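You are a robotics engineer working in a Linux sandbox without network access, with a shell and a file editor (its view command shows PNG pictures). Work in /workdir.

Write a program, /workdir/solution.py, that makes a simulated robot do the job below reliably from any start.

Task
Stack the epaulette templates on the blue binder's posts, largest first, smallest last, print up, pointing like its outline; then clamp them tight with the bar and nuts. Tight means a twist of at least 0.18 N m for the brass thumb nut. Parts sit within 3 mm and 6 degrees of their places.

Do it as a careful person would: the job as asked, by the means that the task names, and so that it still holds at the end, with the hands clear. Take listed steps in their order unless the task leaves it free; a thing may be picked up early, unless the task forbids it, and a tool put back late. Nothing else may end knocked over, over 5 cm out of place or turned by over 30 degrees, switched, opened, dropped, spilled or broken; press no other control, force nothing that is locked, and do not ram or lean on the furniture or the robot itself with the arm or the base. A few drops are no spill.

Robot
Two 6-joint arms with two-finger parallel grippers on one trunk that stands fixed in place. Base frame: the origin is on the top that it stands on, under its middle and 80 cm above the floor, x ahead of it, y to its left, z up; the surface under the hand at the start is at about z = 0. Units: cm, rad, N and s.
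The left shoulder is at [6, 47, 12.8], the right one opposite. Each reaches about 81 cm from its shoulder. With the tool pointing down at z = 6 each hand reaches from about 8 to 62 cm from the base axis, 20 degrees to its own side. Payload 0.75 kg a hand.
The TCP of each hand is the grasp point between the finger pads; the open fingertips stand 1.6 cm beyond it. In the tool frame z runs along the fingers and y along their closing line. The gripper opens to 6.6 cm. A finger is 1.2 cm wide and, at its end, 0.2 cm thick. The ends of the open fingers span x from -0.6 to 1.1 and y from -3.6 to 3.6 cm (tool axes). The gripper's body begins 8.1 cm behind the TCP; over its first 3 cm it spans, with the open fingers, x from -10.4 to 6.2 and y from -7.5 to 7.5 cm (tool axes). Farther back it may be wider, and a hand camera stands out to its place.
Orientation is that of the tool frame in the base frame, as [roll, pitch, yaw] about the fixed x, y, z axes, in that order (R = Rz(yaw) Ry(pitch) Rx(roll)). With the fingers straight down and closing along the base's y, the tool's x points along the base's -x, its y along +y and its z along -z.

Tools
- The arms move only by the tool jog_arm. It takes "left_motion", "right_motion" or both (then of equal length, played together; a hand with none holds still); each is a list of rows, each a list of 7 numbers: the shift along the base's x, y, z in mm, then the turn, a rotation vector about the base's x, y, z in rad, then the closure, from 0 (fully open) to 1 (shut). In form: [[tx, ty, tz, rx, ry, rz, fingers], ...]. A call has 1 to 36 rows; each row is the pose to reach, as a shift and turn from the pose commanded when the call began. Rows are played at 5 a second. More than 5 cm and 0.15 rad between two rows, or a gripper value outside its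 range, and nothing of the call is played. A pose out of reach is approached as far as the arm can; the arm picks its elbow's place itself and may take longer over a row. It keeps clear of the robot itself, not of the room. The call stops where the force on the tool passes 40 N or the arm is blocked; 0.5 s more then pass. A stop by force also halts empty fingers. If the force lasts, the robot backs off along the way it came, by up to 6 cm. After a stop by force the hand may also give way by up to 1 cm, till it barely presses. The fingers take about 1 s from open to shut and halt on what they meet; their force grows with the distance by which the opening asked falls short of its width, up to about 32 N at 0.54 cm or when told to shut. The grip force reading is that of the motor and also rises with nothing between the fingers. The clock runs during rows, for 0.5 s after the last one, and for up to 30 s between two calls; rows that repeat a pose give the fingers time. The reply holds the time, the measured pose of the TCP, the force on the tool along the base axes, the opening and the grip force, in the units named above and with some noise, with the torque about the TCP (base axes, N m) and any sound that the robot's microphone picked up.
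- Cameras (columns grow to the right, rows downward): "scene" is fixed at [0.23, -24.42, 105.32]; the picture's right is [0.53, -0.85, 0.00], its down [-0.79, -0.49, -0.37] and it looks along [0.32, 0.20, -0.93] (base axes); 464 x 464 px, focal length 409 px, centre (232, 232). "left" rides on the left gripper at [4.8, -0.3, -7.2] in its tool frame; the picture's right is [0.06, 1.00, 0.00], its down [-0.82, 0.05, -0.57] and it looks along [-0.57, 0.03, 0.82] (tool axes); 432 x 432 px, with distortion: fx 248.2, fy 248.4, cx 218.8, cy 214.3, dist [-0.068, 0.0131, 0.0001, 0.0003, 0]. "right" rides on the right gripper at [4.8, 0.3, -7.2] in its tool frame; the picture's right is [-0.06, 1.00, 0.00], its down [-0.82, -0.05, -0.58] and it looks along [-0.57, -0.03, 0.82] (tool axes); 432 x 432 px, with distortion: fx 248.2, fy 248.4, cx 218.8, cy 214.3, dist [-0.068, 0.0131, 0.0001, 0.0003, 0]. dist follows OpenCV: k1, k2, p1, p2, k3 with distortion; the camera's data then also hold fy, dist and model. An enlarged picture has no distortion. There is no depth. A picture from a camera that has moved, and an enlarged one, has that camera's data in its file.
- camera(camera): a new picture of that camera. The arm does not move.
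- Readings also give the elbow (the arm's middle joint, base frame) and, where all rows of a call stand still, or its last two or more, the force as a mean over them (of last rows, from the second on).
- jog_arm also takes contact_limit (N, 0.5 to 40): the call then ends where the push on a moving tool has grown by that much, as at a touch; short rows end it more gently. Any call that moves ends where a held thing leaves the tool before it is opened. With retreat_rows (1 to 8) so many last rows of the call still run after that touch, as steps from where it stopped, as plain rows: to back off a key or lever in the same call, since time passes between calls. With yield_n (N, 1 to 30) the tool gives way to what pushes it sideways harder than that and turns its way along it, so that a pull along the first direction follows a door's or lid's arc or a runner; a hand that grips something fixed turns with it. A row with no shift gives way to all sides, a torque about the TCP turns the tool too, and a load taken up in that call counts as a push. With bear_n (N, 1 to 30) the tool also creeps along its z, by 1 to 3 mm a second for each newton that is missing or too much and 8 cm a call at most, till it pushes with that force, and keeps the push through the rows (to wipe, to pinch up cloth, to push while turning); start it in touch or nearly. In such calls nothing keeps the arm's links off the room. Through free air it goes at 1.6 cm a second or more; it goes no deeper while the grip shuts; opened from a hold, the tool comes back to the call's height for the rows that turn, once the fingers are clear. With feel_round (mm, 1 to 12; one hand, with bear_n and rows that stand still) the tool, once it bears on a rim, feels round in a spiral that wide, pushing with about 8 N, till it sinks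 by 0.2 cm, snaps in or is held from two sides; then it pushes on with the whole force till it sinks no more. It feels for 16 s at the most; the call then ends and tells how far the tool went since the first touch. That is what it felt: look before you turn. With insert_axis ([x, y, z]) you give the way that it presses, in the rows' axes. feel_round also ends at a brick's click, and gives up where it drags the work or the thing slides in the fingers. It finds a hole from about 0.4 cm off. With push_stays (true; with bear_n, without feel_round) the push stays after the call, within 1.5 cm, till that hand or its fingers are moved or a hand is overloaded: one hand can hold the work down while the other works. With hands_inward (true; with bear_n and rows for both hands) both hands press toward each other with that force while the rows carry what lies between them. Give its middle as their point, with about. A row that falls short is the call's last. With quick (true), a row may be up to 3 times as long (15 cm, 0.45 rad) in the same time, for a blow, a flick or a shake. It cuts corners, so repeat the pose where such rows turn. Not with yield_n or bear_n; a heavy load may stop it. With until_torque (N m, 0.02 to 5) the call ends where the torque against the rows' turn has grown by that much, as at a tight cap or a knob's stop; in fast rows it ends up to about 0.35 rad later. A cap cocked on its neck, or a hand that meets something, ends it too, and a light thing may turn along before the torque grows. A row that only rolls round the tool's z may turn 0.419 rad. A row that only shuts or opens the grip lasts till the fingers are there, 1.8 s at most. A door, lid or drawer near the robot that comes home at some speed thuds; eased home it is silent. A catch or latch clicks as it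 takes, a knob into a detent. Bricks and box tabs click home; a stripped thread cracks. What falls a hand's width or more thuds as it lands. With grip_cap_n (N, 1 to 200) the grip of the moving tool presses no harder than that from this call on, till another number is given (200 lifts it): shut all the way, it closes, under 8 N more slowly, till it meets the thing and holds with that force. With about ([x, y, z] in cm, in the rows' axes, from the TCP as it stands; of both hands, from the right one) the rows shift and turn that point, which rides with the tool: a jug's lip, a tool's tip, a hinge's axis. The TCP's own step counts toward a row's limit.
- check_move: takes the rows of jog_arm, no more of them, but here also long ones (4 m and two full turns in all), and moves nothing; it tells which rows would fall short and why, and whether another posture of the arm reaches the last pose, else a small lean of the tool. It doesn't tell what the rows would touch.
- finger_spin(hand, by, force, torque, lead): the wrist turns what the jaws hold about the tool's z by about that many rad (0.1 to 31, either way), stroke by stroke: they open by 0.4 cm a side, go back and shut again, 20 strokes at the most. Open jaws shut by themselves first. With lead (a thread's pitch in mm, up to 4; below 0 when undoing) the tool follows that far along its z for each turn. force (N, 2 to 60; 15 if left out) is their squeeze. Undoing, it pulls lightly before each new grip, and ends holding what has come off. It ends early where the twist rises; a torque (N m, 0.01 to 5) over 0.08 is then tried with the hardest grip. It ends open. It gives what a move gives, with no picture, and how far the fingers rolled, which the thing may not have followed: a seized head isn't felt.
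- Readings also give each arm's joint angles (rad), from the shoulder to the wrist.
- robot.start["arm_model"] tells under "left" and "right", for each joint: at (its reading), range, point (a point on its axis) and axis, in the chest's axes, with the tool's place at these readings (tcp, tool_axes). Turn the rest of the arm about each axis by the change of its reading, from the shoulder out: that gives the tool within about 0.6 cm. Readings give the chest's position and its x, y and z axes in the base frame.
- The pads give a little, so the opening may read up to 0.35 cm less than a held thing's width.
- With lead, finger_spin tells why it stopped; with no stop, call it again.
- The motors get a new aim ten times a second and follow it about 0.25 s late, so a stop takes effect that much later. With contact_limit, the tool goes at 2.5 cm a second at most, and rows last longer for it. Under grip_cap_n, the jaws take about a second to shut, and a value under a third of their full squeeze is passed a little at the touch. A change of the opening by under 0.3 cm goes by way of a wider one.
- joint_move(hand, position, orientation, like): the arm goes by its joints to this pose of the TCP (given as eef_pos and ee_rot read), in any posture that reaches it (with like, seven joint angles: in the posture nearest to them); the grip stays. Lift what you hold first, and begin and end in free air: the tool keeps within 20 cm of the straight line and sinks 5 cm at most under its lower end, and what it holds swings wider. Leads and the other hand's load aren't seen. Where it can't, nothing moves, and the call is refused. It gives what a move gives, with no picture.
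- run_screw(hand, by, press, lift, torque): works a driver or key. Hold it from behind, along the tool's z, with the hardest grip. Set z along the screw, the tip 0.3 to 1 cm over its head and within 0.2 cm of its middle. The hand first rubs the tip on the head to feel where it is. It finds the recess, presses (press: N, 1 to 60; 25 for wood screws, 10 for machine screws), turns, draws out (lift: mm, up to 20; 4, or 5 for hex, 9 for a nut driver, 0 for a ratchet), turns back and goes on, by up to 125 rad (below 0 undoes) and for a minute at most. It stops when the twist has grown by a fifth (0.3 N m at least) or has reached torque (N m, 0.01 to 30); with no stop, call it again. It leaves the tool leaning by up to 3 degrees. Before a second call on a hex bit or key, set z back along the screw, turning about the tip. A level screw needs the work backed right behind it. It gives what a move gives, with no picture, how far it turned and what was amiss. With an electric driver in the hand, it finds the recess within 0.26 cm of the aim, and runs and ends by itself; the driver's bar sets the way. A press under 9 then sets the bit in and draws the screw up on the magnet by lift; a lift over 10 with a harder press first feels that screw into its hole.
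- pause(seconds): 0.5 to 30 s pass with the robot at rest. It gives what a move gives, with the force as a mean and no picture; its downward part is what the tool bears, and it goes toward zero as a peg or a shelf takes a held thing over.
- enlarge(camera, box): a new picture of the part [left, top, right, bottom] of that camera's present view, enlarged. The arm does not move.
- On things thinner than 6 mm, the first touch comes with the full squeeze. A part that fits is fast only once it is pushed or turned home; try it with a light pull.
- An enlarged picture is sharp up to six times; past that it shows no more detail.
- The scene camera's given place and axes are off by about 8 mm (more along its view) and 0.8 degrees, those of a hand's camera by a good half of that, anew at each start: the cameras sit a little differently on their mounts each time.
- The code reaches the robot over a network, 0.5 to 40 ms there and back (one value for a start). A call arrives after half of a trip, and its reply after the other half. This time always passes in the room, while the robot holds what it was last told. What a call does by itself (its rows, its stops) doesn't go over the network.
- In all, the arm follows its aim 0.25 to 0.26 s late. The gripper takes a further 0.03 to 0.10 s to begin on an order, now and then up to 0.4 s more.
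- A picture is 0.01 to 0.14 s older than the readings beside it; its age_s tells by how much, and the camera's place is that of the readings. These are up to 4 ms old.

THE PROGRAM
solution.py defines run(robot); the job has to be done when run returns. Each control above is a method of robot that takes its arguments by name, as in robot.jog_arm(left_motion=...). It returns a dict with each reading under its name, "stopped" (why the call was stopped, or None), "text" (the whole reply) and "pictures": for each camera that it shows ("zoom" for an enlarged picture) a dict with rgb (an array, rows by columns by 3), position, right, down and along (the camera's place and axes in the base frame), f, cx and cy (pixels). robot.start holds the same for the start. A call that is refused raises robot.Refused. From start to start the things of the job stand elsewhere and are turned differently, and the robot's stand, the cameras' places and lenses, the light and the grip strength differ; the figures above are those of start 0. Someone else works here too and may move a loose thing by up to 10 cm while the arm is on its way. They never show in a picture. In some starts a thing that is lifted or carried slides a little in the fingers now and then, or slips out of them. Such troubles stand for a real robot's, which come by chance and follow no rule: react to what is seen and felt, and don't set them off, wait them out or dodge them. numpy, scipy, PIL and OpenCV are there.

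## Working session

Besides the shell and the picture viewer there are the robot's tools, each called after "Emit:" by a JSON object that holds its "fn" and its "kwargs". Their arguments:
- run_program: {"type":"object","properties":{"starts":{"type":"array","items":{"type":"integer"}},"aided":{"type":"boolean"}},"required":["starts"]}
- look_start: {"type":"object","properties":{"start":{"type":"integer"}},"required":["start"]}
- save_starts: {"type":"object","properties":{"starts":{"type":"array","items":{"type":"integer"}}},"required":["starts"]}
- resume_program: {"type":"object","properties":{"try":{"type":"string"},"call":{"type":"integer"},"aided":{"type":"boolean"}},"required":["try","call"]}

Start 0 reads:
t: 0.0
left_eef_pos: [28.07, 31.11, 31.52]
left_ee_rot: [3.131, -0.014, 3.14]
left_force: [-0.1, -0.2, 0.1]
left_torque: [-0.01, 0.0, -0.03]
left_width: 6.61
left_finger_force: 0.1
left_joint angles: [0.625, -0.237, 0.0, 1.534, 0.0, 1.864, 0.621]
left_elbow: [5.0, 47.72, 43.39]
right_eef_pos: [39.49, -47.06, 20.19]
right_ee_rot: [-3.14, -0.019, 3.137]
right_force: [-0.2, 0.2, 0.4]
right_torque: [-0.02, 0.01, -0.01]
right_width: 6.61
right_finger_force: 0.1
right_joint angles: [0.0, -0.065, 0.0, 1.733, -0.002, 1.492, 0.003]
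right_elbow: [9.99, -46.99, 43.09]
chest position: [-0.01, -0.01, 12.81]
chest axes: [[1.0, 0.0, 0.0], [0.0, 1.0, 0.0], [0.0, 0.0, 1.0]]
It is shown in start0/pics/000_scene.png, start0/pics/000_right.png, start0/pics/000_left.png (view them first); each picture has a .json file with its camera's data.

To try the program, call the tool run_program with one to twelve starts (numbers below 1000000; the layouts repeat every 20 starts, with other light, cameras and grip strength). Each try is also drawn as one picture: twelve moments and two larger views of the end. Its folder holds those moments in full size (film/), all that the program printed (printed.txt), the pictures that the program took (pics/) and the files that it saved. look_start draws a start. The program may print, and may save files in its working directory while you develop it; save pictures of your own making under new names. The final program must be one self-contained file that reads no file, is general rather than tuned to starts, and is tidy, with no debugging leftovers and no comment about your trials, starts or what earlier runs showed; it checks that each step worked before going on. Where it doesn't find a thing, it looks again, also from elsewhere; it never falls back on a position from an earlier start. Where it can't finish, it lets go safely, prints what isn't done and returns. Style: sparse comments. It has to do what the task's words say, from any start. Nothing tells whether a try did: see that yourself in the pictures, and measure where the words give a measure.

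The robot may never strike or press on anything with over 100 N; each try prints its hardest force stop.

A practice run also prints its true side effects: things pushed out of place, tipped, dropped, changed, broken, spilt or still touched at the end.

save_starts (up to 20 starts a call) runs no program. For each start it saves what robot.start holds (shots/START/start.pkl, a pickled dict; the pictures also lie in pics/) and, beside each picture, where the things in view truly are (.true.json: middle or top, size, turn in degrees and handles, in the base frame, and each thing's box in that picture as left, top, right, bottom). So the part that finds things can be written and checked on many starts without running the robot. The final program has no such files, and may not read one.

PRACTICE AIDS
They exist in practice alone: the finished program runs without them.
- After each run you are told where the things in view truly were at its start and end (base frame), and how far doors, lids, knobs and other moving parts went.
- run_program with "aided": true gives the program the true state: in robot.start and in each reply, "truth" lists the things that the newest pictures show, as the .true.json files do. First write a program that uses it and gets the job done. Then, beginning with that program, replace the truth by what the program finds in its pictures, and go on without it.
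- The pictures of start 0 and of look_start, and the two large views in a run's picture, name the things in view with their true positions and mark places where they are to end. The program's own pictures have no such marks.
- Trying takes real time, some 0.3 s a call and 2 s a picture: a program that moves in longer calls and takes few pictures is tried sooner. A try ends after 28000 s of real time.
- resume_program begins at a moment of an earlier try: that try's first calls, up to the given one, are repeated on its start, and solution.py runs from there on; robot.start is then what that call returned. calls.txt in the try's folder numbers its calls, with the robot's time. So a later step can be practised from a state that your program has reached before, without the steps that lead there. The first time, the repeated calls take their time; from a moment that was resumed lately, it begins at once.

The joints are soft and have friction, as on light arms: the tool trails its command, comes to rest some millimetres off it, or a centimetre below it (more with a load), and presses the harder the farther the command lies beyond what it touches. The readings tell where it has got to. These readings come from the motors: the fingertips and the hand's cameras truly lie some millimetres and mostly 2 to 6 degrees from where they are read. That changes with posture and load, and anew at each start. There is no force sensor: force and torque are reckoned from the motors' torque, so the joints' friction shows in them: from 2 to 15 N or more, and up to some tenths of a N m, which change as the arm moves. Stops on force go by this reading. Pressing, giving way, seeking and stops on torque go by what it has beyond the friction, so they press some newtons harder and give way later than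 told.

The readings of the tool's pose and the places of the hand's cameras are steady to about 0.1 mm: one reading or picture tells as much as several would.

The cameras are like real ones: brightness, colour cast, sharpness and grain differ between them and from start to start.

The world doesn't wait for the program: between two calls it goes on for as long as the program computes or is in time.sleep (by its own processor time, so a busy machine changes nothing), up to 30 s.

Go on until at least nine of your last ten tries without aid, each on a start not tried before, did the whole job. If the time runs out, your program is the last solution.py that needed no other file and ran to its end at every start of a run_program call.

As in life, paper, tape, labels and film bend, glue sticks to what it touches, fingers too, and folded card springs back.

```bash
cd /workdir; ls -laR . | head -50; cat start0/pics/*.json; python3 -c "import cv2, scipy, numpy; print(cv2.__version__, scipy.__version__, numpy.__version__)"; nproc; free -g
```

```text
.:
total 16
drwxr-xr-x  4 agent agent 4096 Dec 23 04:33 .
drwxr-xr-x 22 root  root  4096 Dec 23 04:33 ..
drwxr-xr-x  2 agent agent 4096 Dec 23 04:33 pics
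drwxr-xr-x  3 agent agent 4096 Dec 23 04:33 start0

./pics:
total 8
drwxr-xr-x 2 agent agent 4096 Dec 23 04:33 .
drwxr-xr-x 4 agent agent 4096 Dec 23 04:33 ..

./start0:
total 12
drwxr-xr-x 3 agent agent 4096 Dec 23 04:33 .
drwxr-xr-x 4 agent agent 4096 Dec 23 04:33 ..
drwxr-xr-x 2 agent agent 4096 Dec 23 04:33 pics

./start0/pics:
total 1020
drwxr-xr-x 2 agent agent   4096 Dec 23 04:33 .
drwxr-xr-x 3 agent agent   4096 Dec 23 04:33 ..
-rw-r--r-- 1 agent agent    271 Jan  1  1970 000_left.json
-rw-r--r-- 1 agent agent 313271 Jan  1  1970 000_left.png
-rw-r--r-- 1 agent agent    275 Jan  1  1970 000_right.json
-rw-r--r-- 1 agent agent 291793 Jan  1  1970 000_right.png
-rw-r--r-- 1 agent agent    195 Jan  1  1970 000_scene.json
-rw-r--r-- 1 agent agent 410529 Jan  1  1970 000_scene.png
{"position": [23.47, 30.75, 38.76], "right": [-0.0566, 0.9984, 0.0122], "down": [0.8256, 0.0399, 0.5629], "along": [0.5614, 0.042, -0.8264], "f": 248.2, "cx": 218.8, "cy": 214.3, "fy": 248.4, "dist": [-0.068, 0.0131, 0.0001, 0.0003, 0], "model": "radial", "age_s": 0.092}{"position": [34.96, -46.75, 27.44], "right": [0.0651, 0.9979, -0.0031], "down": [0.8276, -0.0523, 0.5589], "along": [0.5575, -0.0389, -0.8292], "f": 248.2, "cx": 218.8, "cy": 214.3, "fy": 248.4, "dist": [-0.068, 0.0131, 0.0001, 0.0003, 0], "model": "radial", "age_s": 0.124}{"position": [0.23, -24.42, 105.32], "right": [0.5295, -0.8483, 0.0], "down": [-0.787, -0.4913, -0.3732], "along": [0.3165, 0.1976, -0.9278], "f": 409.2, "cx": 232.0, "cy": 232.0, "age_s": 0.119}4.12.0 1.16.1 2.3.5
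2
               total        used        free      shared  buff/cache   available
Mem:               3           0           3           0           0           3
Swap:              0           0           0
```

View /workdir/start0/pics/000_scene.png

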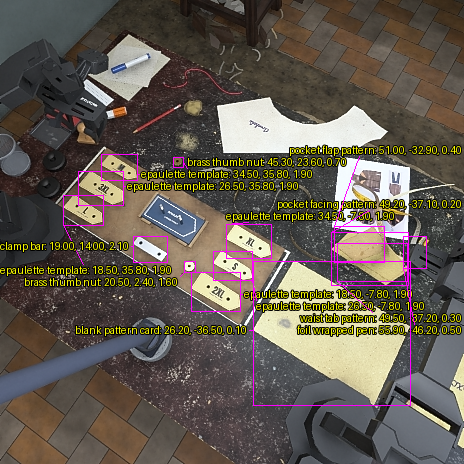

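View /workdir/start0/pics/000_right.png

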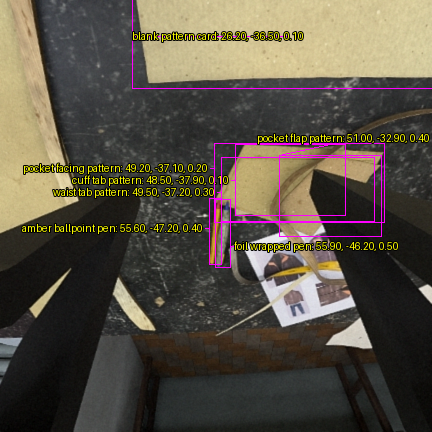

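View /workdir/start0/pics/000_left.png

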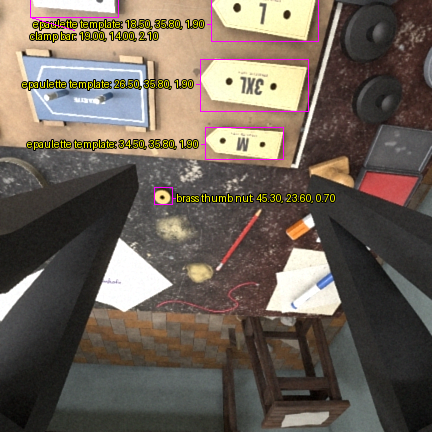

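Emit:
{"fn": "save_starts", "kwargs": {"starts": [0,1,2,3,4,5,6,7,8,9,10,11,12,13,14,15,16,17,18,19]}}

```text
shots/0: start.pkl, pics/000_scene.true.json, pics/000_right.true.json, pics/000_left.true.json
shots/1: start.pkl, pics/000_scene.true.json, pics/000_right.true.json, pics/000_left.true.json
shots/2: start.pkl, pics/000_scene.true.json, pics/000_right.true.json, pics/000_left.true.json
shots/3: start.pkl, pics/000_scene.true.json, pics/000_right.true.json, pics/000_left.true.json
shots/4: start.pkl, pics/000_scene.true.json, pics/000_right.true.json, pics/000_left.true.json
shots/5: start.pkl, pics/000_scene.true.json, pics/000_right.true.json, pics/000_left.true.json
shots/6: start.pkl, pics/000_scene.true.json, pics/000_right.true.json, pics/000_left.true.json
shots/7: start.pkl, pics/000_scene.true.json, pics/000_right.true.json, pics/000_left.true.json
shots/8: start.pkl, pics/000_scene.true.json, pics/000_right.true.json, pics/000_left.true.json
shots/9: start.pkl, pics/000_scene.true.json, pics/000_right.true.json, pics/000_left.true.json
shots/10: start.pkl, pics/000_scene.true.json, pics/000_right.true.json, pics/000_left.true.json
shots/11: start.pkl, pics/000_scene.true.json, pics/000_right.true.json, pics/000_left.true.json
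shots/12: start.pkl, pics/000_scene.true.json, pics/000_right.true.json, pics/000_left.true.json
shots/13: start.pkl, pics/000_scene.true.json, pics/000_right.true.json, pics/000_left.true.json
shots/14: start.pkl, pics/000_scene.true.json, pics/000_right.true.json, pics/000_left.true.json
shots/15: start.pkl, pics/000_scene.true.json, pics/000_right.true.json, pics/000_left.true.json
shots/16: start.pkl, pics/000_scene.true.json, pics/000_right.true.json, pics/000_left.true.json
shots/17: start.pkl, pics/000_scene.true.json, pics/000_right.true.json, pics/000_left.true.json
shots/18: start.pkl, pics/000_scene.true.json, pics/000_right.true.json, pics/000_left.true.json
shots/19: start.pkl, pics/000_scene.true.json, pics/000_right.true.json, pics/000_left.true.json
```

Emit:
{"fn": "look_start", "kwargs": {"start": 1}}

```text
t: 0.0
left_eef_pos: [30.83, 17.35, 24.38]
left_ee_rot: [3.126, -0.012, 3.138]
left_force: [0.1, 0.0, -0.1]
left_torque: [-0.02, -0.01, -0.03]
left_width: 6.6
left_finger_force: 0.1
left_joint angles: [0.874, 0.108, 0.0, 1.384, 0.0, 1.67, 0.869]
left_elbow: [11.9, 40.0, 42.0]
right_eef_pos: [34.81, -5.01, 21.7]
right_ee_rot: [-3.121, -0.014, -3.133]
right_force: [-0.2, -0.6, -0.2]
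right_torque: [-0.02, -0.01, 0.02]
right_width: 6.6
right_finger_force: 0.1
right_joint angles: [0.97, 0.634, 0.0, 0.66, 0.0, 1.873, 0.96]
right_elbow: [18.78, -28.4, 33.48]
chest position: [0.01, -0.01, 12.8]
chest axes: [[1.0, 0.0, 0.0], [0.0, 1.0, 0.0], [0.0, 0.0, 1.0]]
pictures: runs/002_start1/pics/000_scene.png, runs/002_start1/pics/000_right.png, runs/002_start1/pics/000_left.png
```

```bash
cd /workdir; ls -R shots/0 runs; cat shots/0/pics/000_scene.true.json; echo; cat shots/0/pics/000_left.true.json; python3 -c "
import pickle
d=pickle.load(open('shots/0/start.pkl','rb'))
for k,v in d.items():
    if k=='pictures':
        for c,p in v.items(): print(c,{a:(b if a!='rgb' else b.shape) for a,b in p.items()})
    else: print(k,v)
"
```

```text
runs:
002_start1

runs/002_start1:
pics

runs/002_start1/pics:
000_left.json
000_left.png
000_right.json
000_right.png
000_scene.json
000_scene.png

shots/0:
pics
start.pkl

shots/0/pics:
000_left.json
000_left.png
000_left.true.json
000_right.json
000_right.png
000_right.true.json
000_scene.json
000_scene.png
000_scene.true.json
{"time_s": 0.0, "things": [{"name": "epaulette template", "centre": [26.5, 35.8, 1.9], "size": [13.8, 5.5, 0.4], "yaw": -90.0, "tilt": 0, "foot_top_z": [1.7, 2.1], "box": [78, 171, 123, 205]}, {"name": "epaulette template", "centre": [18.5, -7.8, 1.9], "size": [13.2, 5.2, 0.4], "yaw": -90.0, "tilt": 0, "foot_top_z": [1.7, 2.1], "box": [191, 272, 240, 311]}, {"name": "epaulette template", "centre": [34.5, -7.8, 1.9], "size": [12.6, 4.9, 0.4], "yaw": -90.0, "tilt": 0, "foot_top_z": [1.7, 2.1], "box": [226, 224, 271, 258]}, {"name": "epaulette template", "centre": [18.5, 35.8, 1.9], "size": [12.0, 4.6, 0.4], "yaw": -90.0, "tilt": 0, "foot_top_z": [1.7, 2.1], "box": [63, 195, 103, 225]}, {"name": "epaulette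 template", "centre": [34.5, 35.8, 1.9], "size": [11.4, 4.3, 0.4], "yaw": -90.0, "tilt": 0, "foot_top_z": [1.7, 2.1], "box": [101, 154, 137, 180]}, {"name": "epaulette template", "centre": [26.5, -7.8, 1.9], "size": [10.8, 4.0, 0.4], "yaw": -90.0, "tilt": 0, "foot_top_z": [1.7, 2.1], "box": [213, 251, 252, 280]}, {"name": "clamp bar", "centre": [19.0, 14.0, 2.1], "size": [9.4, 2.6, 0.8], "yaw": -90.0, "tilt": 0, "foot_top_z": [1.7, 2.5], "box": [133, 236, 167, 262]}, {"name": "brass thumb nut", "centre": [45.3, 23.6, 0.7], "size": [2.8, 2.8, 1.4], "yaw": -75.0, "tilt": 0, "foot_top_z": [0.0, 1.4], "box": [173, 157, 183, 167]}, {"name": "brass thumb nut", "centre": [20.5, 2.4, 1.6], "size": [2.8, 2.8, 1.4], "yaw": -94.0, "tilt": 0, "foot_top_z": [0.9, 2.3], "box": [184, 261, 195, 272]}, {"name": "cuff tab pattern", "centre": [48.5, -37.9, 0.1], "size": [13.6, 8.9, 0.1], "yaw": 90.0, "tilt": 0, "foot_top_z": [0.0, 0.1]}, {"name": "waist tab pattern", "centre": [49.5, -37.2, 0.3], "size": [18.4, 9.1, 0.1], "yaw": 90.0, "tilt": 0, "foot_top_z": [0.2, 0.4], "box": [337, 243, 407, 281]}, {"name": "pocket facing pattern", "centre": [49.2, -37.1, 0.2], "size": [20.2, 11.4, 0.1], "yaw": 90.0, "tilt": 0, "foot_top_z": [0.1, 0.2], "box": [331, 232, 408, 285]}, {"name": "foil wrapped pen", "centre": [55.9, -46.2, 0.5], "size": [11.4, 1.3, 1.0], "yaw": 172.0, "tilt": 0, "foot_top_z": [0.0, 1.0], "box": [403, 236, 426, 268]}, {"name": "amber ballpoint pen", "centre": [55.6, -47.2, 0.4], "size": [11.1, 0.7, 0.7], "yaw": 173.0, "tilt": 0, "foot_top_z": [0.0, 0.8]}, {"name": "blank pattern card", "centre": [26.2, -36.5, 0.1], "size": [33.0, 21.5, 0.1], "yaw": 90.0, "tilt": 0, "foot_top_z": [0.0, 0.1], "box": [253, 261, 410, 405]}, {"name": "pocket flap pattern", "centre": [51.0, -32.9, 0.4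], "size": [11.9, 11.9, 0.1], "yaw": 90.0, "tilt": 0, "foot_top_z": [0.4, 0.5], "box": [334, 226, 384, 262]}]}
{"time_s": 0.0, "things": [{"name": "epaulette template", "centre": [26.5, 35.8, 1.9], "size": [13.8, 5.5, 0.4], "yaw": -90.0, "tilt": 0, "foot_top_z": [1.7, 2.1], "box": [200, 59, 308, 111]}, {"name": "epaulette template", "centre": [18.5, -7.8, 1.9], "size": [13.2, 5.2, 0.4], "yaw": -90.0, "tilt": 0, "foot_top_z": [1.7, 2.1]}, {"name": "epaulette template", "centre": [34.5, -7.8, 1.9], "size": [12.6, 4.9, 0.4], "yaw": -90.0, "tilt": 0, "foot_top_z": [1.7, 2.1]}, {"name": "epaulette template", "centre": [18.5, 35.8, 1.9], "size": [12.0, 4.6, 0.4], "yaw": -90.0, "tilt": 0, "foot_top_z": [1.7, 2.1], "box": [211, -12, 318, 41]}, {"name": "epaulette template", "centre": [34.5, 35.8, 1.9], "size": [11.4, 4.3, 0.4], "yaw": -90.0, "tilt": 0, "foot_top_z": [1.7, 2.1], "box": [205, 127, 283, 159]}, {"name": "epaulette template", "centre": [26.5, -7.8, 1.9], "size": [10.8, 4.0, 0.4], "yaw": -90.0, "tilt": 0, "foot_top_z": [1.7, 2.1]}, {"name": "clamp bar", "centre": [19.0, 14.0, 2.1], "size": [9.4, 2.6, 0.8], "yaw": -90.0, "tilt": 0, "foot_top_z": [1.7, 2.5], "box": [30, -11, 118, 17]}, {"name": "brass thumb nut", "centre": [45.3, 23.6, 0.7], "size": [2.8, 2.8, 1.4], "yaw": -75.0, "tilt": 0, "foot_top_z": [0.0, 1.4], "box": [154, 187, 172, 204]}, {"name": "brass thumb nut", "centre": [20.5, 2.4, 1.6], "size": [2.8, 2.8, 1.4], "yaw": -94.0, "tilt": 0, "foot_top_z": [0.9, 2.3]}, {"name": "cuff tab pattern", "centre": [48.5, -37.9, 0.1], "size": [13.6, 8.9, 0.1], "yaw": 90.0, "tilt": 0, "foot_top_z": [0.0, 0.1]}, {"name": "waist tab pattern", "centre": [49.5, -37.2, 0.3], "size": [18.4, 9.1, 0.1], "yaw": 90.0, "tilt": 0, "foot_top_z": [0.2, 0.4]}, {"name": "pocket facing pattern",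 "centre": [49.2, -37.1, 0.2], "size": [20.2, 11.4, 0.1], "yaw": 90.0, "tilt": 0, "foot_top_z": [0.1, 0.2]}, {"name": "foil wrapped pen", "centre": [55.9, -46.2, 0.5], "size": [11.4, 1.3, 1.0], "yaw": 172.0, "tilt": 0, "foot_top_z": [0.0, 1.0]}, {"name": "amber ballpoint pen", "centre": [55.6, -47.2, 0.4], "size": [11.1, 0.7, 0.7], "yaw": 173.0, "tilt": 0, "foot_top_z": [0.0, 0.8]}, {"name": "blank pattern card", "centre": [26.2, -36.5, 0.1], "size": [33.0, 21.5, 0.1], "yaw": 90.0, "tilt": 0, "foot_top_z": [0.0, 0.1]}, {"name": "pocket flap pattern", "centre": [51.0, -32.9, 0.4], "size": [11.9, 11.9, 0.1], "yaw": 90.0, "tilt": 0, "foot_top_z": [0.4, 0.5]}]}stopped None
text t: 0.0
left_eef_pos: [28.07, 31.11, 31.52]
left_ee_rot: [3.131, -0.014, 3.14]
left_force: [-0.1, -0.2, 0.1]
left_torque: [-0.01, 0.0, -0.03]
left_width: 6.61
left_finger_force: 0.1
left_joint angles: [0.625, -0.237, 0.0, 1.534, 0.0, 1.864, 0.621]
left_elbow: [5.0, 47.72, 43.39]
right_eef_pos: [39.49, -47.06, 20.19]
right_ee_rot: [-3.14, -0.019, 3.137]
right_force: [-0.2, 0.2, 0.4]
right_torque: [-0.02, 0.01, -0.01]
right_width: 6.61
right_finger_force: 0.1
right_joint angles: [0.0, -0.065, 0.0, 1.733, -0.002, 1.492, 0.003]
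right_elbow: [9.99, -46.99, 43.09]
chest position: [-0.01, -0.01, 12.81]
chest axes: [[1.0, 0.0, 0.0], [0.0, 1.0, 0.0], [0.0, 0.0, 1.0]]
t 0.0
left_eef_pos [28.07, 31.11, 31.52]
left_ee_rot [3.131, -0.014, 3.14]
left_force [-0.1, -0.2, 0.1]
left_torque [-0.01, 0.0, -0.03]
left_width 6.61
left_finger_force 0.1
left_joint angles [0.625, -0.237, 0.0, 1.534, 0.0, 1.864, 0.621]
left_elbow [5.0, 47.72, 43.39]
right_eef_pos [39.49, -47.06, 20.19]
right_ee_rot [-3.14, -0.019, 3.137]
right_force [-0.2, 0.2, 0.4]
right_torque [-0.02, 0.01, -0.01]
right_width 6.61
right_finger_force 0.1
right_joint angles [0.0, -0.065, 0.0, 1.733, -0.002, 1.492, 0.003]
right_elbow [9.99, -46.99, 43.09]
chest position [-0.01, -0.01, 12.81]
chest axes [[1.0, 0.0, 0.0], [0.0, 1.0, 0.0], [0.0, 0.0, 1.0]]
scene {'position': array([  0.23, -24.42, 105.32]), 'right': array([ 0.5295, -0.8483,  0.    ]), 'down': array([-0.787 , -0.4913, -0.3732]), 'along': array([ 0.3165,  0.1976, -0.9278]), 'f': 409.2, 'cx': 232.0, 'cy': 232.0, 'age_s': 0.119, 'rgb': (464, 464, 3)}
right {'position': array([ 34.96, -46.75,  27.44]), 'right': array([ 0.0651,  0.9979, -0.0031]), 'down': array([ 0.8276, -0.0523,  0.5589]), 'along': array([ 0.5575, -0.0389, -0.8292]), 'f': 248.2, 'cx': 218.8, 'cy': 214.3, 'fy': 248.4, 'dist': array([-0.068 ,  0.0131,  0.0001,  0.0003,  0.    ]), 'model': 'radial', 'age_s': 0.124, 'rgb': (432, 432, 3)}
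left {'position': array([23.47, 30.75, 38.76]), 'right': array([-0.0566,  0.9984,  0.0122]), 'down': array([0.8256, 0.0399, 0.5629]), 'along': array([ 0.5614,  0.042 , -0.8264]), 'f': 248.2, 'cx': 218.8, 'cy': 214.3, 'fy': 248.4, 'dist': array([-0.068 ,  0.0131,  0.0001,  0.0003,  0.    ]), 'model': 'radial', 'age_s': 0.092, 'rgb': (432, 432, 3)}
arm_model {'left': {'at': [0.62465, -0.23789, 0.0, 1.53449, -0.00017, 1.86384, 0.62169], 'range': [[-3.05433, 3.05433], [-1.81514, 1.22173], [0.0, 0.0], [0.03491, 3.10669], [-3.05433, 3.05433], [-1.8326, 2.19911], [-3.05433, 3.05433]], 'point': [[6.0, 47.0, -4.8], [6.0, 47.0, 0.0], [6.0, 47.0, 0.0], [4.96, 47.75, 30.56], [20.58, 36.49, 35.98], [28.39, 30.86, 38.68], [28.23, 30.98, 28.21]], 'axis': [[0.0, 0.0, -1.0], [0.5848, 0.8112, 0.0], [0.0, 0.0, 0.0], [0.5848, 0.8112, 0.0], [-0.7809, 0.5629, -0.2707], [0.5847, 0.8112, 0.0002], [0.0153, -0.0113, 0.9998]], 'slides': [False, False, False, False, False, False, False], 'tcp': [28.09, 31.09, 18.71], 'tool_axes': [[-0.9999, 0.0019, 0.0145], [0.0021, 0.9999, 0.0113], [-0.0145, 0.0113, -0.9998]]}, 'right': {'at': [-0.0007, -0.06423, 0.0, 1.73346, -0.00192, 1.49208, 0.00349], 'range': [[-3.05433, 3.05433], [-1.81514, 1.22173], [0.0, 0.0], [0.03491, 3.10669], [-3.05433, 3.05433], [-1.8326, 2.19911], [-3.05433, 3.05433]], 'point': [[6.0, -47.0, -4.8], [6.0, -47.0, 0.0], [6.0, -47.0, 0.0], [10.02, -47.0, 30.32], [29.92, -47.02, 28.36], [39.87, -47.02, 27.37], [39.67, -47.04, 16.9]], 'axis': [[0.0, 0.0, 1.0], [0.0007, 1.0, 0.0], [0.0, 0.0, 0.0], [0.0007, 1.0, 0.0], [0.9952, -0.0007, -0.0983], [0.0005, 1.0, -0.0019], [-0.0198, -0.0018, -0.9998]], 'slides': [False, False, False, False, False, False, False], 'tcp': [39.49, -47.06, 7.4], 'tool_axes': [[-0.9998, 0.0049, 0.019], [0.0049, 1.0, -0.0019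], [-0.019, -0.0018, -0.9998]]}}
```

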